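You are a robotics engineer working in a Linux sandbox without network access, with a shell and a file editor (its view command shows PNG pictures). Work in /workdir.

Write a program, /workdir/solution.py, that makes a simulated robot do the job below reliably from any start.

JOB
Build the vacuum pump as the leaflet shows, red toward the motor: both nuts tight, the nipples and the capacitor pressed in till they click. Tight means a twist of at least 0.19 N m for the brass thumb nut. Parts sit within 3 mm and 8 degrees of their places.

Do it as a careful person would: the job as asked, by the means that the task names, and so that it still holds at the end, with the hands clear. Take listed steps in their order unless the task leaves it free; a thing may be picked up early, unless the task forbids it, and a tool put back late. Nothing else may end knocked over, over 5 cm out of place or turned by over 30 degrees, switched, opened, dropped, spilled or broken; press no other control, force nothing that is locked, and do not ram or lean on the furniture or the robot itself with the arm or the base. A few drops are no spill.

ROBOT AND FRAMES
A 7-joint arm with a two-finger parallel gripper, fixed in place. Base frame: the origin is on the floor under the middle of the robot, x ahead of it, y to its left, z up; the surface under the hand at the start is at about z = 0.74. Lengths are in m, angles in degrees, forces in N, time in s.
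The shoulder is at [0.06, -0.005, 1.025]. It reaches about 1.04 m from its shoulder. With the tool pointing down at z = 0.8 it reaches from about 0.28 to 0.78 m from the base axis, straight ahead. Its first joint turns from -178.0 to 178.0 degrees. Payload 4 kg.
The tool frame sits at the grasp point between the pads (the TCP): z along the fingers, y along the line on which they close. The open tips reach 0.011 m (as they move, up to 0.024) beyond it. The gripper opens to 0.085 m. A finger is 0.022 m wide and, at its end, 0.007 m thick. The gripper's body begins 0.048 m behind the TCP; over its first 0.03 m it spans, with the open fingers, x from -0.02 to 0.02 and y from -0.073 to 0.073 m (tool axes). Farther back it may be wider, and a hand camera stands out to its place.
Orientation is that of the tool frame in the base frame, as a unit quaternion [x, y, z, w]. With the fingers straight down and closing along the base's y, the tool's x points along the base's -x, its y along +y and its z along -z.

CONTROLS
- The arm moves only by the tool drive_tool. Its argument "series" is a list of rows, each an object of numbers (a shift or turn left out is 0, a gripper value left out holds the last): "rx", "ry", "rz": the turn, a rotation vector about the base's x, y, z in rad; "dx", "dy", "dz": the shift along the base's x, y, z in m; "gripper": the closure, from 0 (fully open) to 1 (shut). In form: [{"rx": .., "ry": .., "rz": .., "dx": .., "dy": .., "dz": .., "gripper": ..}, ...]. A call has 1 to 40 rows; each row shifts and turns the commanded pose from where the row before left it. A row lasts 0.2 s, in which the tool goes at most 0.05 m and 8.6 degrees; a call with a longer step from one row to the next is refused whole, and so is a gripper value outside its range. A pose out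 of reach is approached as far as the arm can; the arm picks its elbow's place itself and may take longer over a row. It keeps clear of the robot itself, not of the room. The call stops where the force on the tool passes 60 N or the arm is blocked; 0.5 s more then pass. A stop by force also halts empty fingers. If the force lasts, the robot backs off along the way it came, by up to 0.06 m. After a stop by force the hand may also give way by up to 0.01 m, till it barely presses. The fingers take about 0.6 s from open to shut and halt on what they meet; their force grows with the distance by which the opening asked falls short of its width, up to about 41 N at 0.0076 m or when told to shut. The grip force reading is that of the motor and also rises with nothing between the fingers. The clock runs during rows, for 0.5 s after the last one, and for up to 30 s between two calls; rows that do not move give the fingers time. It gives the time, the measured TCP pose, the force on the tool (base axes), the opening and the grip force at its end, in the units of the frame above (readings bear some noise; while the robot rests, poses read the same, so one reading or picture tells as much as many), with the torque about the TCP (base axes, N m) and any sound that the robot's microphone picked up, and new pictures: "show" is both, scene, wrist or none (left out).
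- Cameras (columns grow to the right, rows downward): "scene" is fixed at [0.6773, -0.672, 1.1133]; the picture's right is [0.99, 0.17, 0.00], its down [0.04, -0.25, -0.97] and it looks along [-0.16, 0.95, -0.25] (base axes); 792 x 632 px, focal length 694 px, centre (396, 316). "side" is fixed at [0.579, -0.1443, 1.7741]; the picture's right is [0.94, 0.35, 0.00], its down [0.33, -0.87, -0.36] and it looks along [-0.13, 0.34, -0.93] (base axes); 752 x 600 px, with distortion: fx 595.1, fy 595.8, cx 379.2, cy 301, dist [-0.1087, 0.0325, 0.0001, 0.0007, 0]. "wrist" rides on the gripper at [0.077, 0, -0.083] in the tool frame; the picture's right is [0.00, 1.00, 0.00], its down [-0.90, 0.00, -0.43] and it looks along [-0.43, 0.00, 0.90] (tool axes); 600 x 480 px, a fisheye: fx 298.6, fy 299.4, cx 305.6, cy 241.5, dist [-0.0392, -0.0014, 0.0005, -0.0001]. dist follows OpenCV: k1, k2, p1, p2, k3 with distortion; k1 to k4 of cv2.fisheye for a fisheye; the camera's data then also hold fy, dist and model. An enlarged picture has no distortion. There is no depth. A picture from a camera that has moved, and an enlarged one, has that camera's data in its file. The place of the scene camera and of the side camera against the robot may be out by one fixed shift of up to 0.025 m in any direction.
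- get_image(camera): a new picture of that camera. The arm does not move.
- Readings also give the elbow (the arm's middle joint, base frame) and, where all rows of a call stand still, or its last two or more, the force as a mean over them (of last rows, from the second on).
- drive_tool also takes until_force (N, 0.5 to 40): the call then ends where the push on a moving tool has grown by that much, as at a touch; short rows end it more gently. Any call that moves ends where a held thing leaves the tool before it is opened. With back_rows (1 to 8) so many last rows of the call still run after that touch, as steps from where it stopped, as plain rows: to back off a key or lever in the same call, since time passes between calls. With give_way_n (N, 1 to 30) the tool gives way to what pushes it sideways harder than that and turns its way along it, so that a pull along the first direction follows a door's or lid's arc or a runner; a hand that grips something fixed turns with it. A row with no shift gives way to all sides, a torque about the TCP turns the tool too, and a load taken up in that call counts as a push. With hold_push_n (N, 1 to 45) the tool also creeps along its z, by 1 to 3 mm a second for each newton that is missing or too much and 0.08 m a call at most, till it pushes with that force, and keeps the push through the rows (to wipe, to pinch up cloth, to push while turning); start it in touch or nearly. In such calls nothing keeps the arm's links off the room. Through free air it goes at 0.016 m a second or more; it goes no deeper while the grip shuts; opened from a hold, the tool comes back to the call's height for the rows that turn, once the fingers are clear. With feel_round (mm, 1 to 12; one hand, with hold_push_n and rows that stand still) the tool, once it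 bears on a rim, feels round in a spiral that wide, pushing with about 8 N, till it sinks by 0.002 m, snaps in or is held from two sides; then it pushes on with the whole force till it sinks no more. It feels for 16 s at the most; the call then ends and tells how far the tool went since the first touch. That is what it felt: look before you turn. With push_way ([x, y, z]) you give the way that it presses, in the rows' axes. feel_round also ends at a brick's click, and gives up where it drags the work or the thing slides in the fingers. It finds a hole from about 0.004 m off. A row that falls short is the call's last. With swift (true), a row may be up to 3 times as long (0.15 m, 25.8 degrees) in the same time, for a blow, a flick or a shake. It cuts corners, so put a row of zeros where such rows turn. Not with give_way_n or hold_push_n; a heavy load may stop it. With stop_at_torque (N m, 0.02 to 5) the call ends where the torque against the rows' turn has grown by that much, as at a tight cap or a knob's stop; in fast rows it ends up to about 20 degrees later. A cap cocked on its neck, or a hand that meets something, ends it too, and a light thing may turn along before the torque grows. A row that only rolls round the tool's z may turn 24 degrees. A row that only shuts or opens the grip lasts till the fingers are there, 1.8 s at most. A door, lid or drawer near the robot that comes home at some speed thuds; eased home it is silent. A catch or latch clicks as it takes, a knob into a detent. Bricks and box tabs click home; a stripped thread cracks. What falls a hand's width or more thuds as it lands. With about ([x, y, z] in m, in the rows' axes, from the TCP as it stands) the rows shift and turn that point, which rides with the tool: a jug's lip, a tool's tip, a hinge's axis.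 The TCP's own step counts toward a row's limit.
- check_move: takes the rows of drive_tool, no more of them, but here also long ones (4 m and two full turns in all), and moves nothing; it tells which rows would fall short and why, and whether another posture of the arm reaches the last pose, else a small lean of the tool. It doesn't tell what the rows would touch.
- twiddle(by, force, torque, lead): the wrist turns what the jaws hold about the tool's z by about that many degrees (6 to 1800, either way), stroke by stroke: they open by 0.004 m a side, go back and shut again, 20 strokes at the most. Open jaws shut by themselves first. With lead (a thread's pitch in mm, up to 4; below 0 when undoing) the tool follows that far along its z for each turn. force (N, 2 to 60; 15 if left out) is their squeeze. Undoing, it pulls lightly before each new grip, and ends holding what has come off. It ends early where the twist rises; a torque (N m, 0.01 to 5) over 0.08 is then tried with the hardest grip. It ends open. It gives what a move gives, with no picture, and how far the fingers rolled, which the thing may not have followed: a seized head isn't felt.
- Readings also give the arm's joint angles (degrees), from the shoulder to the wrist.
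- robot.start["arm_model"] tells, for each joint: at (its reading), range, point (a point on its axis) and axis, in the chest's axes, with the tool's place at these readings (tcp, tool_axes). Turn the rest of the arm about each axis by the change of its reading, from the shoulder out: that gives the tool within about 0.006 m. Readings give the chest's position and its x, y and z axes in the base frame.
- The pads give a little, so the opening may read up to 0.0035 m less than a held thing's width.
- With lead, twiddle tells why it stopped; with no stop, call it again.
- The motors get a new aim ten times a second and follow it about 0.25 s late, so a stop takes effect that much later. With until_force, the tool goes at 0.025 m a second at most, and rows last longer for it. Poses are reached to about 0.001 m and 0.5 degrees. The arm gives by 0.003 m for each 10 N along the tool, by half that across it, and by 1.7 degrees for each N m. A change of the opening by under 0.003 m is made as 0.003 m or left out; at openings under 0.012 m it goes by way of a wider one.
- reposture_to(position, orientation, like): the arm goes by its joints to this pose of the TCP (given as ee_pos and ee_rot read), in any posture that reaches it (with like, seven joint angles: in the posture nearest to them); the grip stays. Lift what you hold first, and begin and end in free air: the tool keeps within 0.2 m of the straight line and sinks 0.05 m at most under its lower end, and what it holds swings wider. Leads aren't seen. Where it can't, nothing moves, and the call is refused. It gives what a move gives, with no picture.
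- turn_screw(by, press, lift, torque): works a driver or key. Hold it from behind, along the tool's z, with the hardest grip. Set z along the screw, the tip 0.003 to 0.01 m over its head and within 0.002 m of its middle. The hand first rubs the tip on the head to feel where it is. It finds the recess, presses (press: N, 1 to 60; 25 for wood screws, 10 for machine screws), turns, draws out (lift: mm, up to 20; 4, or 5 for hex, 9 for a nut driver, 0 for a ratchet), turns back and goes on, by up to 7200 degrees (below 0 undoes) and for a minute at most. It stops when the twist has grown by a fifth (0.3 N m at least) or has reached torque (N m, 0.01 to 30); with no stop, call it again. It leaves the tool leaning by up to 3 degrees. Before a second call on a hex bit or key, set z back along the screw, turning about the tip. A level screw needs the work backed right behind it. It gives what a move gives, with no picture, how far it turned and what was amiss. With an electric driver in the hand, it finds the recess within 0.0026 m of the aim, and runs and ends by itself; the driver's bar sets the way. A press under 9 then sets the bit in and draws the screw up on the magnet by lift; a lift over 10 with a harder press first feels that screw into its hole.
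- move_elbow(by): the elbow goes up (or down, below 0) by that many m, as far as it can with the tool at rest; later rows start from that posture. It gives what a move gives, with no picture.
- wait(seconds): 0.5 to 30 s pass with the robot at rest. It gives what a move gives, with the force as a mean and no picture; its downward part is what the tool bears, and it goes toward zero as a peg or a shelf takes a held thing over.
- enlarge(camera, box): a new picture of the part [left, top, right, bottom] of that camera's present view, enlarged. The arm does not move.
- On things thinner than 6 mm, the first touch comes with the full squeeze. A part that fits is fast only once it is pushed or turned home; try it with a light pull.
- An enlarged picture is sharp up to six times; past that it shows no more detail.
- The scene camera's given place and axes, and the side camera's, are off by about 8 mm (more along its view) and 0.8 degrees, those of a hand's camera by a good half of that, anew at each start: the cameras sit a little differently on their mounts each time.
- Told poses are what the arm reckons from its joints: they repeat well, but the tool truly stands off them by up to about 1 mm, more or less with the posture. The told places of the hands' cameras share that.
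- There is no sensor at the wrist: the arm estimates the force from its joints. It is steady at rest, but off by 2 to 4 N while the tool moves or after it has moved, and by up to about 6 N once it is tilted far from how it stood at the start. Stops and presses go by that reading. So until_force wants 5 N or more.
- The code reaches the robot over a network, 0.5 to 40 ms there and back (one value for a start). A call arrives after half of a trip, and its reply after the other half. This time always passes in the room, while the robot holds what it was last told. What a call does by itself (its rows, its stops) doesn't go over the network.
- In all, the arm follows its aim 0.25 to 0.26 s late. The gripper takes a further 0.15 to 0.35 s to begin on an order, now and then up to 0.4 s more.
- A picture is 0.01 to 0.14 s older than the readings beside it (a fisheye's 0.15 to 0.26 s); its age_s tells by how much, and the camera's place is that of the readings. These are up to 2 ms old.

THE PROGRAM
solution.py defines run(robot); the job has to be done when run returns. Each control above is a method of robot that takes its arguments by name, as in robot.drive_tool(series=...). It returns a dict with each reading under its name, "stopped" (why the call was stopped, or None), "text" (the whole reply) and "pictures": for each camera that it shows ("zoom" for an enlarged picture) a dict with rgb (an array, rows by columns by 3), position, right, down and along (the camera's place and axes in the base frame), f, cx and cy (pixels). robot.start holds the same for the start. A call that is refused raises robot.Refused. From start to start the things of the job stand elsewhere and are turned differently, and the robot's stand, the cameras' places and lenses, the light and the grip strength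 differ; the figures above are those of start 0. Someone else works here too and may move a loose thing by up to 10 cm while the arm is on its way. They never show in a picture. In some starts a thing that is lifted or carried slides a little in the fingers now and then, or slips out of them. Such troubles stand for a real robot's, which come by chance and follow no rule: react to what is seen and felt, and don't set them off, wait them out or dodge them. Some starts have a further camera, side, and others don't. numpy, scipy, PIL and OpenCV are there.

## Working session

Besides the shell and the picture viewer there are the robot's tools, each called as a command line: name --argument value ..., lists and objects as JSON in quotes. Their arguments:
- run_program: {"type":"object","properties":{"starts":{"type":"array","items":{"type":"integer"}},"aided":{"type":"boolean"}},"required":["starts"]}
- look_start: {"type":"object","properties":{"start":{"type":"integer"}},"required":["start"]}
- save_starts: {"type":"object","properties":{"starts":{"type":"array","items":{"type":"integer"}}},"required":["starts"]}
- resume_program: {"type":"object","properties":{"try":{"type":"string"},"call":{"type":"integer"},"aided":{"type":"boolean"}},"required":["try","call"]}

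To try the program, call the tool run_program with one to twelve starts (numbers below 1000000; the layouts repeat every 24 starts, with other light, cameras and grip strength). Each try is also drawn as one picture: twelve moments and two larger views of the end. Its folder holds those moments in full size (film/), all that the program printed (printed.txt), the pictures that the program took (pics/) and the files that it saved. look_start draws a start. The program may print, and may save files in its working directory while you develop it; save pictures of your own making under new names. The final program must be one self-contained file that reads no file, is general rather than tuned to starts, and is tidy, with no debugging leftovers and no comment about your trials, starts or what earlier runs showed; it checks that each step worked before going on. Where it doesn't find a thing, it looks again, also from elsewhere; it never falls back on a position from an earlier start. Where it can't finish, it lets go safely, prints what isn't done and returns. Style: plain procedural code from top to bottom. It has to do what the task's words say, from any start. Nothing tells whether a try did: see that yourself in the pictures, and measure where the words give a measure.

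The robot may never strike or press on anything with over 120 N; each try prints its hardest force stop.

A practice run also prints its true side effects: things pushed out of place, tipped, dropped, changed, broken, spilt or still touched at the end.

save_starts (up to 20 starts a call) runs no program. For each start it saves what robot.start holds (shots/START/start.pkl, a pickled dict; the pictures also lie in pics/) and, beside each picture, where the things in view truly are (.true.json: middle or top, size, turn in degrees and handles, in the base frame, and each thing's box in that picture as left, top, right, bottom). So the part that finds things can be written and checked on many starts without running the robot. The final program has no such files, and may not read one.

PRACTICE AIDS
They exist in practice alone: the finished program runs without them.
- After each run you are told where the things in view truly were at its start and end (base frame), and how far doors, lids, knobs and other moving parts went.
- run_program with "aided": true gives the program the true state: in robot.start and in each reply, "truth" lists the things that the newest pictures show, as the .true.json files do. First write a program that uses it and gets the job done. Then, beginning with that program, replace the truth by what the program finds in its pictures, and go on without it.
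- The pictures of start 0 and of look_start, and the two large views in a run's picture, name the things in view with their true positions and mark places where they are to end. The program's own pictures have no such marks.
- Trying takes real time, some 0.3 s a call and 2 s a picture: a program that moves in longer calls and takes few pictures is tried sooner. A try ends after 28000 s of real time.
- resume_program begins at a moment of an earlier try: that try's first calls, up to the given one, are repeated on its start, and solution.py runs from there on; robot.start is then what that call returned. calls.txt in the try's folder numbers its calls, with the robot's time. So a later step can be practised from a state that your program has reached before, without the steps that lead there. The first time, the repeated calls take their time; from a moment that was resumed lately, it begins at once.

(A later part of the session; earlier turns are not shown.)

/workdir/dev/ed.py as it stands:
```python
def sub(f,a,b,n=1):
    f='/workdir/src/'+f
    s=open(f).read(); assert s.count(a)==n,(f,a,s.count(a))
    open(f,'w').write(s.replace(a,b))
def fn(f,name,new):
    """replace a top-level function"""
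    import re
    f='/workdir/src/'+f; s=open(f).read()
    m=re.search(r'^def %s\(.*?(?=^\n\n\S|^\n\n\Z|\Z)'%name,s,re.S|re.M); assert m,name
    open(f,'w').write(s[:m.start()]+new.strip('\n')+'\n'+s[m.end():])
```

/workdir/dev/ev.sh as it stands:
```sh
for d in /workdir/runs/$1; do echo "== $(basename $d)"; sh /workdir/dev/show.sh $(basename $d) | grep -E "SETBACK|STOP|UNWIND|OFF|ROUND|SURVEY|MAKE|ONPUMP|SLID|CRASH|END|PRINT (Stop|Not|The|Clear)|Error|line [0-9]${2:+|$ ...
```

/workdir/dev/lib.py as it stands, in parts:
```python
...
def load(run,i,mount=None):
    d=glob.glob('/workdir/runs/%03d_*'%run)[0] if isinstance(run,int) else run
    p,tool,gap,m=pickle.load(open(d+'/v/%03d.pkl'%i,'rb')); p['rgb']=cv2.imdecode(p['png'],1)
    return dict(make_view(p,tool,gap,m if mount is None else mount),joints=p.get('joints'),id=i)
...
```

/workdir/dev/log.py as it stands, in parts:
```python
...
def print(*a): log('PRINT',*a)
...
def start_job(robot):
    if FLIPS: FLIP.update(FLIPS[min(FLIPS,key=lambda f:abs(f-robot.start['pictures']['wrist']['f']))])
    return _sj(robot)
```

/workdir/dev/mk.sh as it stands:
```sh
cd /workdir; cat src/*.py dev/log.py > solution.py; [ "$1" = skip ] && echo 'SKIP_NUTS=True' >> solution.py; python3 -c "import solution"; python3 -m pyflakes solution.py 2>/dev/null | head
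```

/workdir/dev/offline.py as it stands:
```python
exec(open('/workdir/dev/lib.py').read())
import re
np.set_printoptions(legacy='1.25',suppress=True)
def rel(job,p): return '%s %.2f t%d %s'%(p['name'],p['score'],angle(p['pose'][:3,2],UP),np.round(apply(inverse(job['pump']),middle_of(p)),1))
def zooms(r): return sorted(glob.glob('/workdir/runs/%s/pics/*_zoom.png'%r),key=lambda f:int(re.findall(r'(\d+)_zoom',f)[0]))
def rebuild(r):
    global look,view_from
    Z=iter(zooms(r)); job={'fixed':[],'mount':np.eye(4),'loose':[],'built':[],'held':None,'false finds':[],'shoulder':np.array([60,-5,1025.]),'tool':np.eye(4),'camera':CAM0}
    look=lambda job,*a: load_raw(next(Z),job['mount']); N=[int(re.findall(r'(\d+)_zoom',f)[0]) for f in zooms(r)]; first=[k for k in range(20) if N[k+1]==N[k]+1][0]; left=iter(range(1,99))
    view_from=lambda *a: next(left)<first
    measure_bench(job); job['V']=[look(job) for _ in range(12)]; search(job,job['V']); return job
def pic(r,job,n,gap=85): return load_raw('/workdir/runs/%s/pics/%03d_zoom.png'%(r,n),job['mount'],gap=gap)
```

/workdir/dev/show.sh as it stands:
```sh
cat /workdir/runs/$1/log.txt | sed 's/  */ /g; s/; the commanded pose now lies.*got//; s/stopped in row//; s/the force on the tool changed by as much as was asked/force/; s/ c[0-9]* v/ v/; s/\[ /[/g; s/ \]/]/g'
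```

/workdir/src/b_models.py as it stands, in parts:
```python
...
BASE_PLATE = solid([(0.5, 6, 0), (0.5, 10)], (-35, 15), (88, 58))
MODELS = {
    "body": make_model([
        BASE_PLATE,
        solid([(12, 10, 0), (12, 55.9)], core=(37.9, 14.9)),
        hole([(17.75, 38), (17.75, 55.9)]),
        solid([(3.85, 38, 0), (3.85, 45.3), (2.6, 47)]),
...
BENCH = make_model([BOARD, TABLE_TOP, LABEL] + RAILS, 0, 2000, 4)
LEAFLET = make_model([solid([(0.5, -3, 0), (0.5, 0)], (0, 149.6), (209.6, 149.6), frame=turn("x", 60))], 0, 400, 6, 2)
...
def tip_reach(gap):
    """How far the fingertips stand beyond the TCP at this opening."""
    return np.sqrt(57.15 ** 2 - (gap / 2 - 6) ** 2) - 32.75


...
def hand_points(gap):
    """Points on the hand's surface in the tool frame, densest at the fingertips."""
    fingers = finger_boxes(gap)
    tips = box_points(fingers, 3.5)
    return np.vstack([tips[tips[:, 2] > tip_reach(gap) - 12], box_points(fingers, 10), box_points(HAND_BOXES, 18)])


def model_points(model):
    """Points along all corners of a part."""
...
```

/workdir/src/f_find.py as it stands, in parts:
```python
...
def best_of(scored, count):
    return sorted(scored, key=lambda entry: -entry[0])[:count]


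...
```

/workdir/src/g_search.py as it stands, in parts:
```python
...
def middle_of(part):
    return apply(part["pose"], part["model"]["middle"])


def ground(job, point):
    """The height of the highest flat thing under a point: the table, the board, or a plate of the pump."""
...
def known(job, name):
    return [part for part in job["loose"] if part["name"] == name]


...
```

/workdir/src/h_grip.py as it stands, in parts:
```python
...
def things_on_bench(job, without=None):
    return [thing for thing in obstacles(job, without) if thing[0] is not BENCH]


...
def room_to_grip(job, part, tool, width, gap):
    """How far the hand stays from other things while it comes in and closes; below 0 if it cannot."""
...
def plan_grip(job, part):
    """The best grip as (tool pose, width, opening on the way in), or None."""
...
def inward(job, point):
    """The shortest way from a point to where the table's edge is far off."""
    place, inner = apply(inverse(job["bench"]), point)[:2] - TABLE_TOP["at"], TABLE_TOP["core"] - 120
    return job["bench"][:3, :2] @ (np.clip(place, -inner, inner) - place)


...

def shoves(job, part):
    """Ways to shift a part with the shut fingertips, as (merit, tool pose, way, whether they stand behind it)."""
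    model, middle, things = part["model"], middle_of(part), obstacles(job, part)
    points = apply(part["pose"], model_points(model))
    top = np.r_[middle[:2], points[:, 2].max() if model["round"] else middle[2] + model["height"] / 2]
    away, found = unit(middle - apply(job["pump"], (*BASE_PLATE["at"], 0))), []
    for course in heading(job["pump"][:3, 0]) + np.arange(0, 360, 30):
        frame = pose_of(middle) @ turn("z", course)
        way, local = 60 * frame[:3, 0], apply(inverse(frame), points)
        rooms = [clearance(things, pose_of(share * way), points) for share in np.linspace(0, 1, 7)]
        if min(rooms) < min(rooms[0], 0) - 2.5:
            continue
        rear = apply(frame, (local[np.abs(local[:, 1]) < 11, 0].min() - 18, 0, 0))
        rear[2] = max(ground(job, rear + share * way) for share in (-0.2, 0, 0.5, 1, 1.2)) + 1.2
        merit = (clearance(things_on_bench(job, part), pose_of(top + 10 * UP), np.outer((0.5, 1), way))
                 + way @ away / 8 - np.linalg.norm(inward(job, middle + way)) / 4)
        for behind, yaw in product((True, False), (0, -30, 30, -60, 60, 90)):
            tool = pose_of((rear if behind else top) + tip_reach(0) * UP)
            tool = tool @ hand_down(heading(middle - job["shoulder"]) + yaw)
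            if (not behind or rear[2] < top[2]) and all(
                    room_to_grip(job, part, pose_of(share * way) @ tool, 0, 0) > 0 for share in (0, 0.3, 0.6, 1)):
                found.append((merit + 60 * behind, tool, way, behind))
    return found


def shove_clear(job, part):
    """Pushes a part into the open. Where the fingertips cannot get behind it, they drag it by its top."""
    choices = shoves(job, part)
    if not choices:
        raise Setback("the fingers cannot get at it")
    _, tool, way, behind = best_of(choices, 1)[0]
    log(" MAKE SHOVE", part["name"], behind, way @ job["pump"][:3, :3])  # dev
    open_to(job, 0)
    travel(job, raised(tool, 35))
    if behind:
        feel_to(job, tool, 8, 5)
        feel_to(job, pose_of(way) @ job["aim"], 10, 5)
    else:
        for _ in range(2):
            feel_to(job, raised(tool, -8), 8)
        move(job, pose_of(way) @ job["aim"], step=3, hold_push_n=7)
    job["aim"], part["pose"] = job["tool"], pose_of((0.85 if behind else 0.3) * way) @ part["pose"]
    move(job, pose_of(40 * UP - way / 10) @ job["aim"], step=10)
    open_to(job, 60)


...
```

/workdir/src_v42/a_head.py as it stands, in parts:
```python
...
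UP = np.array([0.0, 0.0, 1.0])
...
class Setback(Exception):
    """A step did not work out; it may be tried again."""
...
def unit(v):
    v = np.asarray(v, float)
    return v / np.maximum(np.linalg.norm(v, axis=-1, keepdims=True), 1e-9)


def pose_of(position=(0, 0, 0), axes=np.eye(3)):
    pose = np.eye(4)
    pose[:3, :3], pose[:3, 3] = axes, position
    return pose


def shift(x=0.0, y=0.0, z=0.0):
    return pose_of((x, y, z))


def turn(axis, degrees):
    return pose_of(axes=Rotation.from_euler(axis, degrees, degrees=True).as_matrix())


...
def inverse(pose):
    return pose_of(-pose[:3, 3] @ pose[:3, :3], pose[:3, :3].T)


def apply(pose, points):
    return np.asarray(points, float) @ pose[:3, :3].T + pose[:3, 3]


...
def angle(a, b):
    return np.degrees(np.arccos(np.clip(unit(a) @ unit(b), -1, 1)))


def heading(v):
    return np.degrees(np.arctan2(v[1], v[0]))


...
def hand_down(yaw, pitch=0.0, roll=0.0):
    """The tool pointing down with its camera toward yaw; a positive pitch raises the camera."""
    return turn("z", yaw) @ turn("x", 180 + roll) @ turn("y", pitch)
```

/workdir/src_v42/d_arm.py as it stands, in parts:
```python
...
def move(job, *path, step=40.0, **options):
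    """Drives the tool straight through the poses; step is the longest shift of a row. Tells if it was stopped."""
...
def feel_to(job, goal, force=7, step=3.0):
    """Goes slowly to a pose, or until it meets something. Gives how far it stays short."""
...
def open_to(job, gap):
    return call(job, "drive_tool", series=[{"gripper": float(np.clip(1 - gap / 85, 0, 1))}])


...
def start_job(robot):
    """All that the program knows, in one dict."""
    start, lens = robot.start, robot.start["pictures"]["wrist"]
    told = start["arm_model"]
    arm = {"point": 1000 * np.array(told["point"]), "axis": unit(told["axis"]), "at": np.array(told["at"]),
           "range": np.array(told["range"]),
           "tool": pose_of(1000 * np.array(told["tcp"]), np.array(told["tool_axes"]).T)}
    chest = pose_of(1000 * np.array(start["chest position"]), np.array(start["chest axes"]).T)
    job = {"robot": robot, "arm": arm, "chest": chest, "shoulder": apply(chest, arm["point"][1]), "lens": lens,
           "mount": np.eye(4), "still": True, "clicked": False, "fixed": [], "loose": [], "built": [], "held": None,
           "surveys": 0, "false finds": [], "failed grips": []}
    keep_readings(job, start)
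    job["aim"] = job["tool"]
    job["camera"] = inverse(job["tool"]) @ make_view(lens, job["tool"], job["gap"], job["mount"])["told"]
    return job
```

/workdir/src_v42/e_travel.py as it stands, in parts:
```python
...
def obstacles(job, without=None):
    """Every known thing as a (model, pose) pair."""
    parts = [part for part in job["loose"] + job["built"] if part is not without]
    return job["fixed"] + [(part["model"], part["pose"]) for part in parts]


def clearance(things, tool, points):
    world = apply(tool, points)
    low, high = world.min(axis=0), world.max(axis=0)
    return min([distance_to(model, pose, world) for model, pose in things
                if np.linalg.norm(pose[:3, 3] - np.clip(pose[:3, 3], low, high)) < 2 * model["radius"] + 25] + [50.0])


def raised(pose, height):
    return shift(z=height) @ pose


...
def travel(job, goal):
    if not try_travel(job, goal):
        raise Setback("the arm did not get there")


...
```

```bash
cd /workdir; W=140 sh dev/ev.sh '045*' | grep -v "line [0-9]"
```

```text
== 045_start297
[87 v24] SURVEY []
[241 v43] STOP FLIPPED chamber plate [-24.38 -105.34 75.64 -41.37 98.8 -101.67]
[260 v47] ROUND []
[435 v79] STOP PLACED gasket
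[450 v83] ROUND []
[457 v85] MAKE SHOVE gasket False [-0. -60. 0.]
[476 v85] OFF [-5.45 1.04 4.13 -0.1 -1.38 0.3] [20.7 33.8 8.2 96.4 -7. 46.7 15.1]
[481 v87] MAKE SHOVE gasket True [-60. 0. 0.]
[512 v91] SETBACK gasket the fingers cannot get at it
[523 v93] SETBACK gasket the fingers cannot get at it
[530 v95] SETBACK gasket the fingers cannot get at it
[538 v97] SETBACK gasket the fingers cannot get at it
[545 v99] SETBACK gasket the fingers cannot get at it
[552 v101] SETBACK gasket the fingers cannot get at it
[559 v103] SETBACK gasket the fingers cannot get at it
[566 v105] SETBACK gasket the fingers cannot get at it
[573 v107] SETBACK gasket the fingers cannot get at it
[580 v109] SETBACK gasket the fingers cannot get at it
[587 v111] SETBACK gasket the fingers cannot get at it
[594 v113] SETBACK gasket the fingers cannot get at it
[594 v113] PRINT Stopped: the gasket could not be fitted.
[599 v113] PRINT Not done: gasket, head, collar, collar, nut, nut, red nipple, blue nipple, capacitor
[599 v113] END real 803
== 045_start299
[87 v24] SURVEY []
[249 v43] STOP FLIPPED chamber plate [-154.55 -26.48 75.5 -51.14 -89.44 92.88]
[260 v45] ROUND []
[272 v48] SETBACK chamber plate it is no longer where it was
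[486 v84] STOP None | thud [1.9 -0.5 0.8]
[488 v84] STOP PLACED gasket
[504 v88] ROUND []
[511 v90] MAKE SHOVE gasket True [60. 0. 0.]
[530 v92] MAKE SHOVE gasket True [60. 0. 0.]
[668 v114] CRASH Traceback (most recent call last):
 if len(job['built'])>=UPTO: raise RuntimeError('enough')
RuntimeError: enough
[668 v114] END real 1091
== 045_start305
[88 v24] SURVEY []
[214 v42] STOP no flip chamber plate
[399 v74] STOP PLACED gasket
[415 v78] ROUND []
[430 v82] MAKE ROOM nut
[456 v86] MAKE SHOVE gasket True [60. -0. 0.]
[483 v90] MAKE ROOM nut
[510 v94] MAKE SHOVE gasket True [-51.96 -30. 0.]
[534 v96] MAKE SHOVE gasket True [-51.96 -30. 0.]
[559 v98] MAKE SHOVE gasket True [-51.96 -30. 0.]
[578 v98] SETBACK gasket it could not be set upright
[584 v100] MAKE SHOVE gasket True [-51.96 -30. 0.]
[609 v102] MAKE SHOVE gasket True [-51.96 -30. 0.]
[633 v104] MAKE SHOVE gasket True [-51.96 -30. 0.]
[658 v106] MAKE SHOVE gasket True [-51.96 -30. 0.]
[683 v108] MAKE SHOVE gasket True [-51.96 -30. 0.]
[707 v110] MAKE SHOVE gasket True [-51.96 -30. 0.]
[726 v110] SETBACK gasket it could not be set upright
[732 v112] MAKE SHOVE gasket True [-51.96 -30. 0.]
[756 v114] MAKE SHOVE gasket True [-51.96 -30. 0.]
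[780 v116] MAKE SHOVE gasket True [-51.96 -30. 0.]
[805 v118] MAKE SHOVE gasket True [-51.96 -30. 0.]
[829 v120] MAKE SHOVE gasket True [-51.96 -30. 0.]
[852 v122] MAKE SHOVE gasket True [-51.96 -30. 0.]
[871 v122] SETBACK gasket it could not be set upright
[876 v124] MAKE SHOVE gasket True [-51.96 -30. 0.]
[900 v126] MAKE SHOVE gasket True [-51.96 -30. 0.]
[923 v128] MAKE SHOVE gasket True [-51.96 -30. 0.]
[942 v128] OFF [-2.36 -0.03 2.62 -0.4 0.09 -0.29] [6.9 19.9 -10.1 120.8 5. 34.6 7.5]
[947 v130] MAKE SHOVE gasket True [-51.96 -30. 0.]
[970 v132] MAKE SHOVE gasket True [-51.96 -30. 0.]
[992 v134] MAKE SHOVE gasket True [-51.96 -30. 0.]
[1010 v134] SETBACK gasket it could not be set upright
[1011 v134] OFF [-2.18 -0.11 2.17 -0.03 -0.05 -0.1] [6.3 20. -10.7 120.7 4.9 34.9 7.5]
[1016 v136] MAKE SHOVE gasket True [-51.96 -30. 0.]
[1039 v138] MAKE SHOVE gasket True [-51.96 -30. 0.]
[1063 v140] MAKE SHOVE gasket True [-51.96 -30. 0.]
[1086 v142] MAKE SHOVE gasket True [-51.96 -30. 0.]
[1098 v142] CRASH Traceback (most recent call last):
 if SKIP_NUTS and reply['clock']>LIMIT: raise RuntimeError('too long')
RuntimeError: too long
[1098 v142] END real 1587
== 045_start306
[91 v24] SURVEY []
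[232 v43] STOP FLIPPED chamber plate [-153.37 -50.66 74.89 -67.13 -68.57 70.96]
[244 v45] ONPUMP 0.93 [-140.06 -41.87 28.38 87.31 107.4 52.34]
[244 v45] ROUND []
[280 v47] MAKE SHOVE chamber plate True [-60. 0. 0.]
[418 v61] STOP  6: the held thing left the tool; the commanded pose is now the measured one | None [-0.5 -0.7 -0.4]
[418 v61] SETBACK valve plate it slipped out of the fingers
[430 v63] ROUND []
[581 v88] STOP PLACED gasket
[597 v92] ROUND []
[608 v94] MAKE SHOVE gasket True [60. -0. 0.]
[703 v108] CRASH Traceback (most recent call last):
 if len(job['built'])>=UPTO: raise RuntimeError('enough')
RuntimeError: enough
[703 v108] END real 941
== 045_start307
[86 v24] SURVEY []
[233 v43] STOP FLIPPED chamber plate [-154.49 -28.13 75. -56.11 -83.4 86.43]
[245 v45] ROUND []
[450 v83] STOP PLACED gasket
[466 v87] ROUND []
[476 v89] MAKE SHOVE gasket True [60. -0. 0.]
[495 v91] MAKE SHOVE gasket True [-51.96 -30. 0.]
[530 v94] STOP  4: the held thing left the tool; the commanded pose is now the measured one | None [0.3 2.1 -0.4]
[530 v94] SETBACK gasket it slipped out of the fingers
[549 v98] ROUND []
[647 v116] CRASH Traceback (most recent call last):
 if len(job['built'])>=UPTO: raise RuntimeError('enough')
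RuntimeError: enough
[647 v116] END real 894
== 045_start309
[88 v24] SURVEY []
[150 v31] SETBACK piston it does not show in its place
[169 v35] ONPUMP 0.47 [1.83 0.56 47.49 0.92 -9.83 44.76]
[169 v35] ROUND []
[302 v49] STOP FLIPPED chamber plate [-194.06 -27.57 75.13 -54.62 -84.8 87.88]
[313 v51] ROUND []
[512 v77] OFF [-0.72 -3. -0.05 -0.07 -0.13 -0.09] [31.9 26. -18.3 108. 11. 42.8 -0.9]
[650 v99] STOP PLACED gasket
[666 v103] ROUND []
[674 v105] MAKE SHOVE gasket True [60. -0. 0.]
[690 v105] OFF [-2.01 -0.94 2.33 0.29 -0.66 0.43] [11. 28.7 -11.3 104.2 6.6 43.6 3.1]
[694 v107] MAKE SHOVE gasket True [-51.96 -30. 0.]
[711 v107] OFF [-4.13 -4.01 1.52 0.3 -0.11 -0.03] [14. 24.7 -13.1 111.4 6.8 39.9 3.4]
[715 v109] MAKE SHOVE gasket True [-51.96 -30. 0.]
[793 v118] SLID
[848 v127] CRASH Traceback (most recent call last):
 if len(job['built'])>=UPTO: raise RuntimeError('enough')
RuntimeError: enough
[848 v127] END real 1205
```

```bash
cd /workdir && sed -i "s/abs(f-robot.start\['pictures'\]\['wrist'\]\['f'\])/abs(f-robot.start['pictures']['wrist']['position'][1])/" dev/log.py; python3 - <<'EOF'
exec(open('/workdir/dev/offline.py').read())
for r in ['045_start305','045_start297','045_start309','045_start299','045_start307']:
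    job=pickle.load(open('runs/%s/job6.pkl'%r,'rb')); print(r)
    N=[n for n in pickle.load(open('runs/%s/notes.pkl'%r,'rb')) if n[1]=='gasket' and n[0]=='found']
    for n in N[1:9]: print('  ',n[2],np.round(apply(inverse(job['pump']),n[3][:3,3]),1),'tilt',round(angle(n[3][:3,2],UP)),'yaw',round(heading((inverse(job['pump'])@n[3])[:3,0])))
EOF
grep -n "clock: 5[4-5][0-9]" -B1 -A4 runs/045_start305/replies.txt | grep -E "clock|ee_pos|ft_force|stopp|rows" | cut -c1-200 | head -40
```

```text
045_start305
   [79, 80] [  4.3 -59.9   6.4] tilt 13 yaw 179
   [85, 86] [  4.4 -59.8   7. ] tilt 13 yaw 179
   [87, 88] [ 58.  -56.3   7.3] tilt 15 yaw -180
   [93, 94] [ 58.3 -56.3   7. ] tilt 14 yaw -180
   [95, 96] [ 39.2 -72.6   0.1] tilt 0 yaw -175
   [97, 98] [ 39.  -72.5   0.8] tilt 1 yaw -175
   [99, 100] [ 38.9 -72.7   0.1] tilt 0 yaw -175
   [101, 102] [ 37.9 -72.7   0.1] tilt 0 yaw -175
045_start297
   [84, 85] [  4.2 -63.7   6.5] tilt 12 yaw 177
   [86, 87] [  3.  -63.9   6.9] tilt 12 yaw -179
   [88, 89, 90, 91] [-42.  -53.4   8.1] tilt 14 yaw 173
   [92, 93] [-42.  -53.1   8.2] tilt 14 yaw 173
   [94, 95] [-41.9 -53.3   8.4] tilt 14 yaw 173
   [96, 97] [-42.  -53.4   8.3] tilt 14 yaw 173
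   [98, 99] [-42.  -53.3   8.4] tilt 14 yaw 173
   [100, 101] [-41.9 -53.3   8.6] tilt 14 yaw 173
045_start309
   [104, 105] [  3.9 -64.2   5.8] tilt 12 yaw -180
   [106, 107] [ 48.4 -60.5   6.3] tilt 13 yaw -179
   [108, 109] [ 33.  -72.8   0. ] tilt 0 yaw -177
   [110, 111] [  8.6 -90.2   0.1] tilt 0 yaw 176
   [114, 115] [  39.6 -110.1    0.1] tilt 0 yaw 164
045_start299
   [89, 90] [  5.  -60.9   6.5] tilt 13 yaw 179
   [91, 92] [ 60.1 -58.7   7. ] tilt 14 yaw -180
   [93, 94] [ 78.  -56.4   6.6] tilt 8 yaw -178
045_start307
   [88, 89] [  4.2 -63.8   6. ] tilt 12 yaw 180
   [90, 91] [ 56.6 -61.3   6.3] tilt 12 yaw 180
   [92, 93] [ 13.2 -89.    0.1] tilt 0 yaw 178
   [99, 100] [ 19.  -89.5   0.1] tilt 0 yaw 178
   [103, 104] [ 79.6 -90.    0.1] tilt 0 yaw -165
3630:clock: 541.7
3631-ee_pos: [0.383, 0.2227, 0.8795]
3633-ft_force: [-0.2, -1.1, 1.1]
3644:clock: 544.6
3645-ee_pos: [0.5384, 0.1456, 0.8107]
3647-ft_force: [-1.6, -1.2, 0.7]
3657:clock: 546.8
3658-ee_pos: [0.5382, 0.1451, 0.7748]
3660-ft_force: [0.2, -0.3, -1.0]
3670:clock: 549.8
3671-ee_pos: [0.4889, 0.158, 0.7762]
3673-ft_force: [-2.1, 0.5, -0.1]
3684:clock: 551.3
3685-ee_pos: [0.4956, 0.1566, 0.816]
3687-ft_force: [-0.6, -1.4, -0.9]
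3697:clock: 552.7
3698-ee_pos: [0.4957, 0.1566, 0.8155]
3700-ft_force: [-3.0, -1.3, -2.0]
3711:clock: 554.8
3712-ee_pos: [0.4206, 0.0976, 0.8722]
3714-ft_force: [-0.1, 0.7, 0.3]
3724:clock: 555.9
3725-ee_pos: [0.421, 0.0975, 0.872]
3727-ft_force: [-0.8, -0.5, 0.1]
3737:clock: 557.7
3738-ee_pos: [0.3574, 0.2232, 0.8734]
3740-ft_force: [-1.3, -2.7, -1.5]
3750:clock: 558.7
3751-ee_pos: [0.3578, 0.2227, 0.8733]
3753-ft_force: [-0.9, -2.0, -2.0]
```

```bash
cd /workdir && cat > /tmp/w/e3.py <<'EOF'
exec(open('/workdir/dev/ed.py').read())
fn('h_grip.py','shoves','''
def shoves(job, part):
    """Ways to shift a part, as (merit, where the fingertips touch down, way): behind it, or less well on its top."""
    model, middle = part["model"], middle_of(part)
    points = apply(part["pose"], model_points(model))
    top = np.r_[middle[:2], points[:, 2].max() if model["round"] else middle[2] + model["height"] / 2]
    away, found = unit(middle - apply(job["pump"], (*BASE_PLATE["at"], 0))), []
    for course in heading(job["pump"][:3, 0]) + np.arange(0, 360, 15):
        frame = pose_of(middle) @ turn("z", course)
        way, local = 60 * frame[:3, 0], apply(inverse(frame), points)
        rooms = [clearance(obstacles(job, part), pose_of(share * way), points) for share in np.linspace(0, 1, 7)]
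        if min(rooms) < min(rooms[0], 0) - 2.5:
            continue
        merit = (clearance(things_on_bench(job, part), pose_of(way), points) + way @ away / 6
                 - np.linalg.norm(inward(job, middle + way)) / 4)
        found.append((merit - 80, top, way))
        for aside in [0] if model["round"] else (0, -12, 12):
            rear = apply(frame, (local[np.abs(local[:, 1] - aside) < 13, 0].min() - 17, aside, 0))
            rear[2] = ground(job, rear)
            found += [(merit - abs(aside), rear, way)] if rear[2] < top[2] else []
    return [(merit - 50 * sum(np.linalg.norm(start - other) < 6 for other in job["shoved from"]), start, way)
            for merit, start, way in found]


def plan_shove(job, part):
    """The best shove for which the shut hand has room, as (tool pose just over the start, way)."""
    leans = list(product((0, 20, -20), (0, -30, 30, -60, 60, -90, 90)))
    for (_, start, way), (pitch, yaw) in product(best_of(shoves(job, part), 100), leans):
        hand = hand_down(heading(start - job["shoulder"]) + yaw, pitch) @ shift(z=-tip_reach(0))
        tool = pose_of(start) @ raised(hand, 1.5 - apply(hand, hand_points(0))[:, 2].min())
        if all(room_to_grip(job, part, pose_of(share * way) @ tool, 0, 0) > 0 for share in np.linspace(0, 1, 5)):
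            return tool, way
    raise Setback("the fingers cannot get at it")
''')
fn('h_grip.py','shove_clear','''
def shove_clear(job, part):
    """Shifts a part into the open with the shut fingertips, which bear down lightly all the way."""
    tool, way = plan_shove(job, part)
    job["shoved from"].append(apply(tool, tip_reach(0) * UP) - 3 * UP)
    log(" MAKE SHOVE", part["name"], np.round(apply(inverse(job["pump"]), [middle_of(part), job["shoved from"][-1]])).ravel(), np.round(way @ job["pump"][:3, :2]))  # dev
    open_to(job, 0)
    travel(job, raised(tool, 35))
    for _ in range(2):
        feel_to(job, raised(tool, -8), 8)
    move(job, pose_of(way) @ job["aim"], step=3, hold_push_n=7, push_way=[0, 0, -1])
    job["aim"], part["pose"] = job["tool"], pose_of(0.7 * way) @ part["pose"]
    move(job, pose_of(40 * UP - way / 10) @ job["aim"], step=10)
    job["aim"] = job["tool"]
    open_to(job, 60)
''')
sub('d_arm.py','"failed grips": []}','"failed grips": [], "shoved from": []}')
EOF
python3 /tmp/w/e3.py; cat > /tmp/w/t14.py <<'EOF'
exec(open('/workdir/dev/offline.py').read())
log=lambda *a:print(*a); note=lambda *a:None
for f,name,k in [('045_start297/setback6_1','gasket',1),('045_start297/setback6_1','gasket',4),('045_start305/setback6_1','gasket',1),('045_start305/setback6_1','gasket',3),('045_start305/setback6_1','gasket',6),('042_start296/setback3_1','valve plate',1)]:
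    job=pickle.load(open('/workdir/runs/%s.pkl'%f,'rb')); job.setdefault('bench',job['pump']); job['shoved from']=[]
    job['fixed']=[(MODELS['body'],job['fixed'][0][1]),(BENCH,job['fixed'][1][1]),(LEAFLET,job['fixed'][2][1])]
    N=[n for n in pickle.load(open('/workdir/runs/%s/notes.pkl'%f.split('/')[0],'rb')) if n[1]==name and n[0]=='found']
    p=known(job,name)[0]; p['pose']=N[k][3]; print(f,rel(job,p))
    for i in range(3):
        t=time.time(); tool,way=plan_shove(job,p); job["shoved from"].append(apply(tool, tip_reach(0) * UP) - 3 * UP)
        q=dict(p,pose=pose_of(.85*way)@p['pose']); j=dict(job,loose=[o for o in job['loose'] if o is not p])
        print('  ',round(time.time()-t,1),np.round(way@job['pump'][:3,:2]),np.round(apply(inverse(job['pump']),job['shoved from'][-1])),round(angle(tool[:3,2],-UP)),plan_grip(j,q) is not None)
EOF
python3 /tmp/w/t14.py
```

```text
045_start297/setback6_1 gasket 0.91 t11 [  4.2 -63.9   7.4]
   0.9 [-60.   0.] [ 72. -64.   2.] 20 False
   1.0 [-58. -16.] [ 74. -58.   2.] 20 False
   1.1 [-16. -58.] [  4. -64.   7.] 0 False
045_start297/setback6_1 gasket 0.91 t13 [-42.  -53.3   9.2]
   0.8 [ 58. -16.] [-108.  -36.   12.] 20 False
   0.9 [-60.   0.] [ 26. -41.  12.] 20 False
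   0.9 [-60.   0.] [ 25. -65.  -2.] 0 False
045_start305/setback6_1 gasket 0.93 t12 [  4.3 -60.1   7.4]
   0.3 [60. -0.] [-63. -60.  -2.] 0 False
   0.6 [-60.   0.] [ 71. -60.  -2.] 0 False
   0.7 [60. -0.] [-63. -72.  -2.] 0 False
045_start305/setback6_1 gasket 0.93 t14 [ 58.  -56.6   8.3]
   0.5 [ -0. -60.] [ 70. -13.   2.] 20 False
   0.7 [58. 16.] [ -9. -75.  -2.] 0 False
   0.7 [-42. -42.] [113. -18.  -2.] 0 False
045_start305/setback6_1 gasket 0.93 t0 [ 39.  -72.5   1.8]
   0.4 [-42. -42.] [ 87. -25.   2.] 20 True
   0.4 [-30. -52.] [ 81. -24.  -2.] 0 True
   0.6 [-42. -42.] [ 95. -33.  -2.] 0 True
042_start296/setback3_1 valve plate 0.99 t0 [-11.7 108.6   4.9]
   0.2 [58. 16.] [-79.  91.  -2.] 0 True
   0.2 [-58.  16.] [55. 91. -2.] 0 True
   0.2 [58. 16.] [-80. 103.  -2.] 0 True
```

```bash
cd /workdir && cat > /tmp/w/e4.py <<'EOF'
exec(open('/workdir/dev/ed.py').read())
sub('h_grip.py','''    for course in heading(job["pump"][:3, 0]) + np.arange(0, 360, 15):
        frame = pose_of(middle) @ turn("z", course)
        way, local = 60 * frame[:3, 0], apply(inverse(frame), points)
        rooms = [clearance(obstacles(job, part), pose_of(share * way), points) for share in np.linspace(0, 1, 7)]
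''','''    for course, length in product(range(0, 360, 15), [45] if model["round"] else (60, 110)):
        frame = pose_of(middle) @ turn("z", heading(job["pump"][:3, 0]) + course)
        way, local = length * frame[:3, 0], apply(inverse(frame), points)
        rooms = [clearance(obstacles(job, part), pose_of(share * way), points) for share in np.linspace(0, 1, 8)]
''')
sub('h_grip.py','''+ way @ away / 6
''','''+ 10 * unit(way) @ away - length / 6
''')
sub('h_grip.py','''np.linalg.norm(start - other) < 6 for''','''np.linalg.norm(start[:2] - other) < 6 for''')
sub('h_grip.py','''apply(tool, tip_reach(0) * UP) - 3 * UP)''','''apply(tool, tip_reach(0) * UP)[:2])''')
sub('h_grip.py','''job["shoved from"][-1]])''','''apply(tool, tip_reach(0) * UP)])''')
sub('h_grip.py','''np.linspace(0, 1, 5)):
            return tool, way''','''np.linspace(0, 1, 7)):
            return tool, way''')
sub('h_grip.py','pose_of(0.7 * way)','pose_of(0.85 * way)')
EOF
python3 /tmp/w/e4.py; sed -i 's/job\["shoved from"\].append(apply(tool, tip_reach(0) \* UP) - 3 \* UP)/job["shoved from"].append(apply(tool, tip_reach(0) * UP)[:2])/; s/job\[.shoved from.\]\[-1\]/apply(tool, tip_reach(0) * UP)/' /tmp/w/t14.py; python3 /tmp/w/t14.py
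sh dev/mk.sh skip && cat >> solution.py <<'EOF'
UPTO=8; LIMIT=1100; KEEP=False
FLIPS={0.3648:{'valve plate':'back','head':'back'},
0.0055:{'valve plate':(-12,104,14,0,0),'head':'edge'},
-0.1023:{'valve plate':(-3.65,16.5,108,25,0),'gasket':(3.65,16.5,110,-25,0)},
-0.0656:{'chamber plate':(-0.6,6.8,119,10,0),'head':(-3.65,-16.5,108,-25,0)},
-0.0933:{'diaphragm':'back','valve plate':'edge'},
0.2095:{'valve plate':'back','gasket':(4,-64,100,0,0),'head':'back'}}
EOF
```

```text
045_start297/setback6_1 gasket 0.91 t11 [  4.2 -63.9   7.4]
   1.5 [-106.  -28.] [ 74. -58.   5.] 20 False
   1.4 [110.  -0.] [-63. -64.   2.] 0 False
   1.5 [-60.   0.] [ 72. -64.   5.] 20 False
045_start297/setback6_1 gasket 0.91 t13 [-42.  -53.3   9.2]
   1.1 [ 58. -16.] [-108.  -36.   15.] 20 False
   1.5 [-60.   0.] [ 26. -41.  15.] 20 False
   1.6 [-60.   0.] [ 25. -65.   5.] 20 False
045_start305/setback6_1 gasket 0.93 t12 [  4.3 -60.1   7.4]
   1.0 [110.  -0.] [-63. -60.   2.] 0 False
   1.4 [-106.  -28.] [ 74. -54.   2.] 0 False
   1.3 [-60.   0.] [ 71. -60.   2.] 0 False
045_start305/setback6_1 gasket 0.93 t14 [ 58.  -56.6   8.3]
   0.7 [ -0. -60.] [ 70. -13.   5.] 20 False
   1.0 [-95. -55.] [118. -22.   2.] 0 False
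   1.3 [58. 16.] [ -9. -75.   2.] 0 False
045_start305/setback6_1 gasket 0.93 t0 [ 39.  -72.5   1.8]
   0.7 [-42. -42.] [ 87. -25.   5.] 20 True
   0.5 [-95. -55.] [ 99. -38.   2.] 0 True
   0.9 [-42. -42.] [ 95. -33.   2.] 0 True
042_start296/setback3_1 valve plate 0.99 t0 [-11.7 108.6   4.9]
   0.3 [58. 16.] [-79.  91.   2.] 0 True
   0.3 [-58.  16.] [55. 91.  2.] 0 True
   0.3 [58. 16.] [-80. 103.   2.] 0 True
```

run_program --starts '[299,307,305,309,306,297]' --aided true

```text
start 299: the program ran to its end; ended at 324 s after 214 calls; force stops 0; side effects: none; picture: runs/046_start299/film.png
truly, at the start (base frame, m): piston middle [0.327, 0.38, 0.759], turned 36.0 degrees; diaphragm middle [0.172, 0.305, 0.757], turned -53.0 degrees; chamber plate middle [0.088, 0.457, 0.756], turned -164.0 degrees; valve plate middle [0.324, 0.612, 0.755], turned 35.0 degrees; red valve middle [0.371, 0.241, 0.757], turned -127.0 degrees; blue valve middle [0.264, 0.307, 0.757], turned 52.0 degrees; pump gasket middle [0.349, 0.479, 0.759], turned -45.0 degrees; pump head middle [0.746, 0.1, 0.76], turned 29.0 degrees; steel collar middle [0.385, 0.131, 0.754], turned 95.0 degrees; steel collar middle [0.673, 0.025, 0.754], turned 126.0 degrees; brass thumb nut middle [0.337, 0.198, 0.757], turned 162.0 degrees; brass thumb nut middle [0.596, 0.146, 0.757], turned 44.0 degrees; red hose nipple middle [0.523, 0.013, 0.758], turned 132.0 degrees; blue hose nipple middle [0.494, 0.031, 0.758], turned 19.0 degrees; motor capacitor middle [0.568, 0.004, 0.762], turned 31.0 degrees; pump body middle [0.445, 0.313, 0.809], turned -45.0 degrees
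truly, at the end (base frame, m): piston middle [0.459, 0.278, 0.797], turned -68.0 degrees; diaphragm middle [0.459, 0.277, 0.813], turned 135.0 degrees; chamber plate middle [0.459, 0.278, 0.815], turned 135.0 degrees; valve plate middle [0.417, 0.528, 0.755], turned 48.0 degrees; red valve middle [0.371, 0.241, 0.757], turned -127.0 degrees; blue valve middle [0.264, 0.307, 0.757], turned 52.0 degrees; pump gasket middle [0.349, 0.479, 0.759], turned -45.0 degrees; pump head middle [0.746, 0.1, 0.76], turned 29.0 degrees; steel collar middle [0.385, 0.131, 0.754], turned 95.0 degrees; steel collar middle [0.673, 0.025, 0.754], turned 126.0 degrees; brass thumb nut middle [0.337, 0.198, 0.757], turned 163.0 degrees; brass thumb nut middle [0.596, 0.146, 0.757], turned 44.0 degrees; red hose nipple middle [0.524, 0.014, 0.758], turned 46.0 degrees; blue hose nipple middle [0.494, 0.032, 0.758], turned 106.0 degrees; motor capacitor middle [0.568, 0.005, 0.763], turned 67.0 degrees; pump body middle [0.445, 0.313, 0.809], turned -45.0 degrees

start 307: the program ran to its end; ended at 253 s after 178 calls; force stops 0; side effects: none; picture: runs/046_start307/film.png
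truly, at the start (base frame, m): piston middle [0.367, 0.306, 0.759], turned -45.0 degrees; diaphragm middle [0.344, 0.588, 0.757], turned -144.0 degrees; chamber plate middle [0.233, 0.301, 0.756], turned 67.0 degrees; valve plate middle [0.467, 0.098, 0.755], turned -10.0 degrees; red valve middle [0.36, 0.245, 0.757], turned 165.0 degrees; blue valve middle [0.402, 0.238, 0.757], turned 154.0 degrees; pump gasket middle [0.42, 0.409, 0.759], turned -45.0 degrees; pump head middle [0.607, 0.018, 0.76], turned 45.0 degrees; steel collar middle [0.356, 0.124, 0.754], turned -29.0 degrees; steel collar middle [0.568, -0.066, 0.754], turned -78.0 degrees; brass thumb nut middle [0.673, 0.25, 0.757], turned -113.0 degrees; brass thumb nut middle [0.687, -0.049, 0.757], turned -177.0 degrees; red hose nipple middle [0.602, -0.108, 0.758], turned 98.0 degrees; blue hose nipple middle [0.748, 0.092, 0.758], turned 57.0 degrees; motor capacitor middle [0.674, 0.097, 0.762], turned -152.0 degrees; pump body middle [0.515, 0.243, 0.809], turned -45.0 degrees
truly, at the end (base frame, m): piston middle [0.53, 0.207, 0.797], turned -136.0 degrees; diaphragm middle [0.53, 0.207, 0.813], turned 135.0 degrees; chamber plate middle [0.53, 0.207, 0.815], turned -45.0 degrees; valve plate middle [0.491, 0.13, 0.755], turned -29.0 degrees; red valve middle [0.36, 0.245, 0.757], turned 165.0 degrees; blue valve middle [0.402, 0.238, 0.757], turned 154.0 degrees; pump gasket middle [0.42, 0.409, 0.759], turned -45.0 degrees; pump head middle [0.607, 0.018, 0.76], turned 45.0 degrees; steel collar middle [0.356, 0.124, 0.754], turned -29.0 degrees; steel collar middle [0.568, -0.066, 0.754], turned -78.0 degrees; brass thumb nut middle [0.673, 0.25, 0.757], turned -113.0 degrees; brass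 thumb nut middle [0.687, -0.049, 0.757], turned -176.0 degrees; red hose nipple middle [0.601, -0.108, 0.758], turned -172.0 degrees; blue hose nipple middle [0.747, 0.093, 0.758], turned 146.0 degrees; motor capacitor middle [0.674, 0.096, 0.763], turned -77.0 degrees; pump body middle [0.516, 0.243, 0.809], turned -45.0 degrees

start 305: the program ran to its end; ended at 625 s after 391 calls; force stops 0; side effects: none; picture: runs/046_start305/film.png
truly, at the start (base frame, m): piston middle [0.397, 0.227, 0.759], turned 82.0 degrees; diaphragm middle [0.315, 0.356, 0.757], turned 163.0 degrees; chamber plate middle [0.378, 0.579, 0.754], turned -61.0 degrees; valve plate middle [0.208, 0.475, 0.755], turned -122.0 degrees; red valve middle [0.432, 0.172, 0.757], turned -13.0 degrees; blue valve middle [0.279, 0.261, 0.757], turned 141.0 degrees; pump gasket middle [0.385, 0.444, 0.759], turned -45.0 degrees; pump head middle [0.664, 0.172, 0.76], turned -45.0 degrees; steel collar middle [0.554, 0.33, 0.754], turned 156.0 degrees; steel collar middle [0.689, -0.024, 0.754], turned -105.0 degrees; brass thumb nut middle [0.523, 0.148, 0.757], turned -83.0 degrees; brass thumb nut middle [0.7, 0.038, 0.757], turned 61.0 degrees; red hose nipple middle [0.647, 0.051, 0.758], turned 8.0 degrees; blue hose nipple middle [0.542, -0.008, 0.758], turned 102.0 degrees; motor capacitor middle [0.617, 0.076, 0.762], turned 52.0 degrees
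truly, at the end (base frame, m): piston middle [0.494, 0.243, 0.797], turned -8.0 degrees; diaphragm middle [0.494, 0.242, 0.813], turned 135.0 degrees; chamber plate middle [0.495, 0.243, 0.815], turned 135.0 degrees; valve plate middle [0.495, 0.242, 0.826], turned 135.0 degrees; red valve middle [0.487, 0.251, 0.832], turned -89.0 degrees; blue valve middle [0.504, 0.233, 0.832], turned 51.0 degrees; pump gasket middle [0.495, 0.242, 0.832], turned -45.0 degrees; pump head middle [0.495, 0.242, 0.844], turned -45.0 degrees; steel collar middle [0.554, 0.33, 0.754], turned 156.0 degrees; steel collar middle [0.689, -0.024, 0.754], turned -105.0 degrees; brass thumb nut middle [0.523, 0.148, 0.757], turned -83.0 degrees; brass thumb nut middle [0.7, 0.038, 0.757], turned 61.0 degrees; red hose nipple middle [0.648, 0.051, 0.758], turned 22.0 degrees; blue hose nipple middle [0.542, -0.007, 0.758], turned 92.0 degrees; motor capacitor middle [0.618, 0.077, 0.763], turned 51.0 degrees; pump body middle [0.48, 0.278, 0.809], turned -45.0 degrees

start 309: the program ran to its end; ended at 620 s after 399 calls; force stops 0; side effects: none; picture: runs/046_start309/film.png
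truly, at the start (base frame, m): piston middle [0.332, 0.412, 0.759], turned -45.0 degrees; diaphragm middle [0.324, 0.502, 0.764], turned -136.0 degrees; chamber plate middle [0.162, 0.524, 0.756], turned -111.0 degrees; valve plate middle [0.242, 0.378, 0.755], turned 98.0 degrees; red valve middle [0.354, 0.38, 0.757], turned -56.0 degrees; blue valve middle [0.321, 0.314, 0.757], turned 77.0 degrees; pump gasket middle [0.385, 0.515, 0.759], turned -46.0 degrees; pump head middle [0.561, 0.1, 0.76], turned -107.0 degrees; steel collar middle [0.573, -0.02, 0.754], turned 138.0 degrees; steel collar middle [0.73, 0.157, 0.754], turned 139.0 degrees; brass thumb nut middle [0.531, 0.449, 0.757], turned 69.0 degrees; brass thumb nut middle [0.664, 0.161, 0.757], turned -77.0 degrees; red hose nipple middle [0.61, 0.027, 0.758], turned 110.0 degrees; blue hose nipple middle [0.759, 0.22, 0.758], turned 109.0 degrees; motor capacitor middle [0.625, -0.025, 0.762], turned 21.0 degrees
truly, at the end (base frame, m): piston middle [0.493, 0.311, 0.797], turned -149.0 degrees; diaphragm middle [0.492, 0.311, 0.813], turned 134.0 degrees; chamber plate middle [0.493, 0.311, 0.815], turned -46.0 degrees; valve plate middle [0.492, 0.31, 0.826], turned -46.0 degrees; red valve middle [0.484, 0.319, 0.832], turned -117.0 degrees; blue valve middle [0.501, 0.301, 0.832], turned -25.0 degrees; pump gasket middle [0.493, 0.311, 0.832], turned 134.0 degrees; pump head middle [0.492, 0.311, 0.844], turned -46.0 degrees; steel collar middle [0.573, -0.02, 0.754], turned 138.0 degrees; steel collar middle [0.73, 0.157, 0.754], turned 139.0 degrees; brass thumb nut middle [0.531, 0.449, 0.757], turned 69.0 degrees; brass thumb nut middle [0.664, 0.161, 0.757], turned -77.0 degrees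; red hose nipple middle [0.61, 0.028, 0.758], turned 88.0 degrees; blue hose nipple middle [0.758, 0.221, 0.758], turned 134.0 degrees; motor capacitor middle [0.626, -0.025, 0.763], turned 19.0 degrees; pump body middle [0.479, 0.347, 0.809], turned -46.0 degrees

start 306: the program ran to its end; ended at 554 s after 365 calls; force stops 0; side effects: none; picture: runs/046_start306/film.png
truly, at the start (base frame, m): piston middle [0.394, 0.22, 0.759], turned -153.0 degrees; diaphragm middle [0.443, 0.528, 0.763], turned 132.0 degrees; chamber plate middle [0.192, 0.47, 0.756], turned 46.0 degrees; valve plate middle [0.273, 0.245, 0.75], turned 129.0 degrees; red valve middle [0.418, 0.268, 0.757], turned 69.0 degrees; blue valve middle [0.32, 0.349, 0.757], turned 57.0 degrees; pump gasket middle [0.42, 0.479, 0.759], turned -45.0 degrees; pump head middle [0.612, -0.038, 0.76], turned 179.0 degrees; steel collar middle [0.56, 0.181, 0.754], turned -98.0 degrees; steel collar middle [0.677, 0.145, 0.754], turned -47.0 degrees; brass thumb nut middle [0.59, 0.109, 0.757], turned -29.0 degrees; brass thumb nut middle [0.717, 0.218, 0.757], turned -70.0 degrees; red hose nipple middle [0.793, 0.184, 0.758], turned -21.0 degrees; blue hose nipple middle [0.785, 0.113, 0.758], turned 144.0 degrees; motor capacitor middle [0.737, 0.024, 0.763], turned 78.0 degrees
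truly, at the end (base frame, m): piston middle [0.53, 0.278, 0.797], turned 132.0 degrees; diaphragm middle [0.53, 0.278, 0.813], turned 135.0 degrees; chamber plate middle [0.53, 0.278, 0.815], turned -45.0 degrees; valve plate middle [0.53, 0.278, 0.826], turned -45.0 degrees; red valve middle [0.522, 0.286, 0.832], turned -6.0 degrees; blue valve middle [0.54, 0.269, 0.832], turned -44.0 degrees; pump gasket middle [0.53, 0.278, 0.832], turned 135.0 degrees; pump head middle [0.53, 0.278, 0.844], turned -45.0 degrees; steel collar middle [0.56, 0.181, 0.754], turned -98.0 degrees; steel collar middle [0.677, 0.145, 0.754], turned -47.0 degrees; brass thumb nut middle [0.59, 0.109, 0.757], turned -29.0 degrees; brass thumb nut middle [0.717, 0.218, 0.757], turned -70.0 degrees; red hose nipple middle [0.793, 0.184, 0.758], turned -21.0 degrees; blue hose nipple middle [0.785, 0.113, 0.758], turned 144.0 degrees; motor capacitor middle [0.737, 0.024, 0.763], turned 78.0 degrees; pump body middle [0.516, 0.313, 0.809], turned -45.0 degrees

start 297: the program ran to its end; ended at 738 s after 486 calls; force stops 0; side effects: none; picture: runs/046_start297/film.png
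truly, at the start (base frame, m): piston middle [0.438, 0.377, 0.759], turned -45.0 degrees; diaphragm middle [0.428, 0.527, 0.766], turned 173.0 degrees; chamber plate middle [0.452, 0.19, 0.756], turned -120.0 degrees; valve plate middle [0.267, 0.395, 0.755], turned 39.0 degrees; red valve middle [0.495, 0.279, 0.757], turned -34.0 degrees; blue valve middle [0.439, 0.295, 0.757], turned 28.0 degrees; pump gasket middle [0.491, 0.479, 0.759], turned -45.0 degrees; pump head middle [0.718, -0.062, 0.76], turned -151.0 degrees; steel collar middle [0.609, 0.158, 0.754], turned -156.0 degrees; steel collar middle [0.606, 0.026, 0.754], turned -29.0 degrees; brass thumb nut middle [0.36, 0.295, 0.757], turned -10.0 degrees; brass thumb nut middle [0.703, 0.038, 0.757], turned -33.0 degrees; red hose nipple middle [0.807, 0.004, 0.758], turned 98.0 degrees; blue hose nipple middle [0.781, 0.111, 0.758], turned 85.0 degrees; motor capacitor middle [0.851, 0.076, 0.762], turned 16.0 degrees; pump body middle [0.586, 0.313, 0.809], turned -45.0 degrees
truly, at the end (base frame, m): piston middle [0.598, 0.276, 0.797], turned -146.0 degrees; diaphragm middle [0.598, 0.275, 0.813], turned 133.0 degrees; chamber plate middle [0.599, 0.275, 0.815], turned 133.0 degrees; valve plate middle [0.598, 0.275, 0.826], turned -46.0 degrees; red valve middle [0.589, 0.284, 0.832], turned -125.0 degrees; blue valve middle [0.607, 0.266, 0.832], turned -57.0 degrees; pump gasket middle [0.598, 0.276, 0.832], turned 134.0 degrees; pump head middle [0.598, 0.276, 0.844], turned -47.0 degrees; steel collar middle [0.609, 0.158, 0.754], turned -156.0 degrees; steel collar middle [0.606, 0.026, 0.754], turned -30.0 degrees; brass thumb nut middle [0.36, 0.295, 0.757], turned -10.0 degrees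; brass thumb nut middle [0.703, 0.038, 0.757], turned -33.0 degrees; red hose nipple middle [0.807, 0.006, 0.758], turned 74.0 degrees; blue hose nipple middle [0.782, 0.112, 0.758], turned 47.0 degrees; motor capacitor middle [0.852, 0.076, 0.763], turned 12.0 degrees; pump body middle [0.585, 0.311, 0.809], turned -47.0 degrees
```

```bash
cd /workdir; W=140 sh dev/ev.sh '046*' | grep -vE "line [0-9]|UPTO|CRASH|ROUND \[\]|SURVEY \[\]"
```

```text
== 046_start297
[122 v27] SETBACK piston it is no longer where it was
[303 v57] STOP FLIPPED valve plate [-183.82 -66.87 51.5 123.97 -39.26 91.48]
[487 v88] STOP PLACED gasket
[510 v94] MAKE SHOVE gasket [3. -83. 2. 69. -58. 2.] [-52. -30.]
[533 v96] MAKE SHOVE gasket [-4. -86. 1. 63. -61. 5.] [-52. -30.]
[580 v101] SLID
[598 v103] STOP  13: the held thing left the tool; the commanded pose is now the measured one | None [0.1 -0.1 0.9]
[598 v103] SETBACK gasket it slipped out of the fingers
[644 v108] STOP FLIPPED head [158.52 -72.53 54.56 94.72 -71.81 70.15]
RuntimeError: enough
[738 v121] END real 1055
== 046_start299
[231 v43] STOP  5: the held thing left the tool; the commanded pose is now the measured one | None [0.9 -0.4 1.]
[231 v43] SETBACK chamber plate it slipped out of the fingers
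[254 v48] SETBACK chamber plate it is no longer where it was
[321 v58] STOP  12: the held thing left the tool; the commanded pose is now the measured one | None [0.6 0.1 2.1]
[321 v58] PRINT Stopped: it slipped out of the fingers.
[324 v58] PRINT Not done: valve plate, red valve, blue valve, gasket, head, collar, collar, nut, nut, red nipple, blue nipple, capacitor
[324 v58] END real 380
== 046_start305
[129 v27] SETBACK piston it is no longer where it was
[316 v60] STOP PLACED valve plate
[331 v64] ONPUMP 0.92 [-3.75 17.87 70.94 -0. 0. 27.31]
[376 v67] MAKE DRAW
[501 v89] STOP PLACED gasket
[518 v93] ONPUMP 0.86 [3.75 15.78 86.15 -5.33 28.99 151.39]
[566 v96] MAKE DRAW
RuntimeError: enough
[625 v107] END real 1042
== 046_start306
[196 v36] STOP FLIPPED diaphragm [-155.14 -25.82 53.89 128.52 48.77 -79.23]
[352 v60] STOP no flip valve plate
RuntimeError: enough
[554 v95] END real 669
== 046_start307
[250 v50] STOP  6: the held thing left the tool; the commanded pose is now the measured one | None [-0.6 -0.1 1.1]
[250 v50] PRINT Stopped: it slipped out of the fingers.
[253 v50] PRINT Not done: valve plate, red valve, blue valve, gasket, head, collar, collar, nut, nut, red nipple, blue nipple, capacitor
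[253 v50] END real 335
== 046_start309
[230 v44] STOP PLACED chamber plate
[246 v48] ONPUMP 0.93 [-1.74 7.74 124.42 173.32 15.34 10.68]
[338 v57] SLID
[529 v93] STOP PLACED head
[544 v97] ONPUMP 0.78 [-4.79 -17.96 88.73 6.85 1.06 -28.09]
[592 v100] MAKE DRAW
RuntimeError: enough
[620 v104] END real 1104
```

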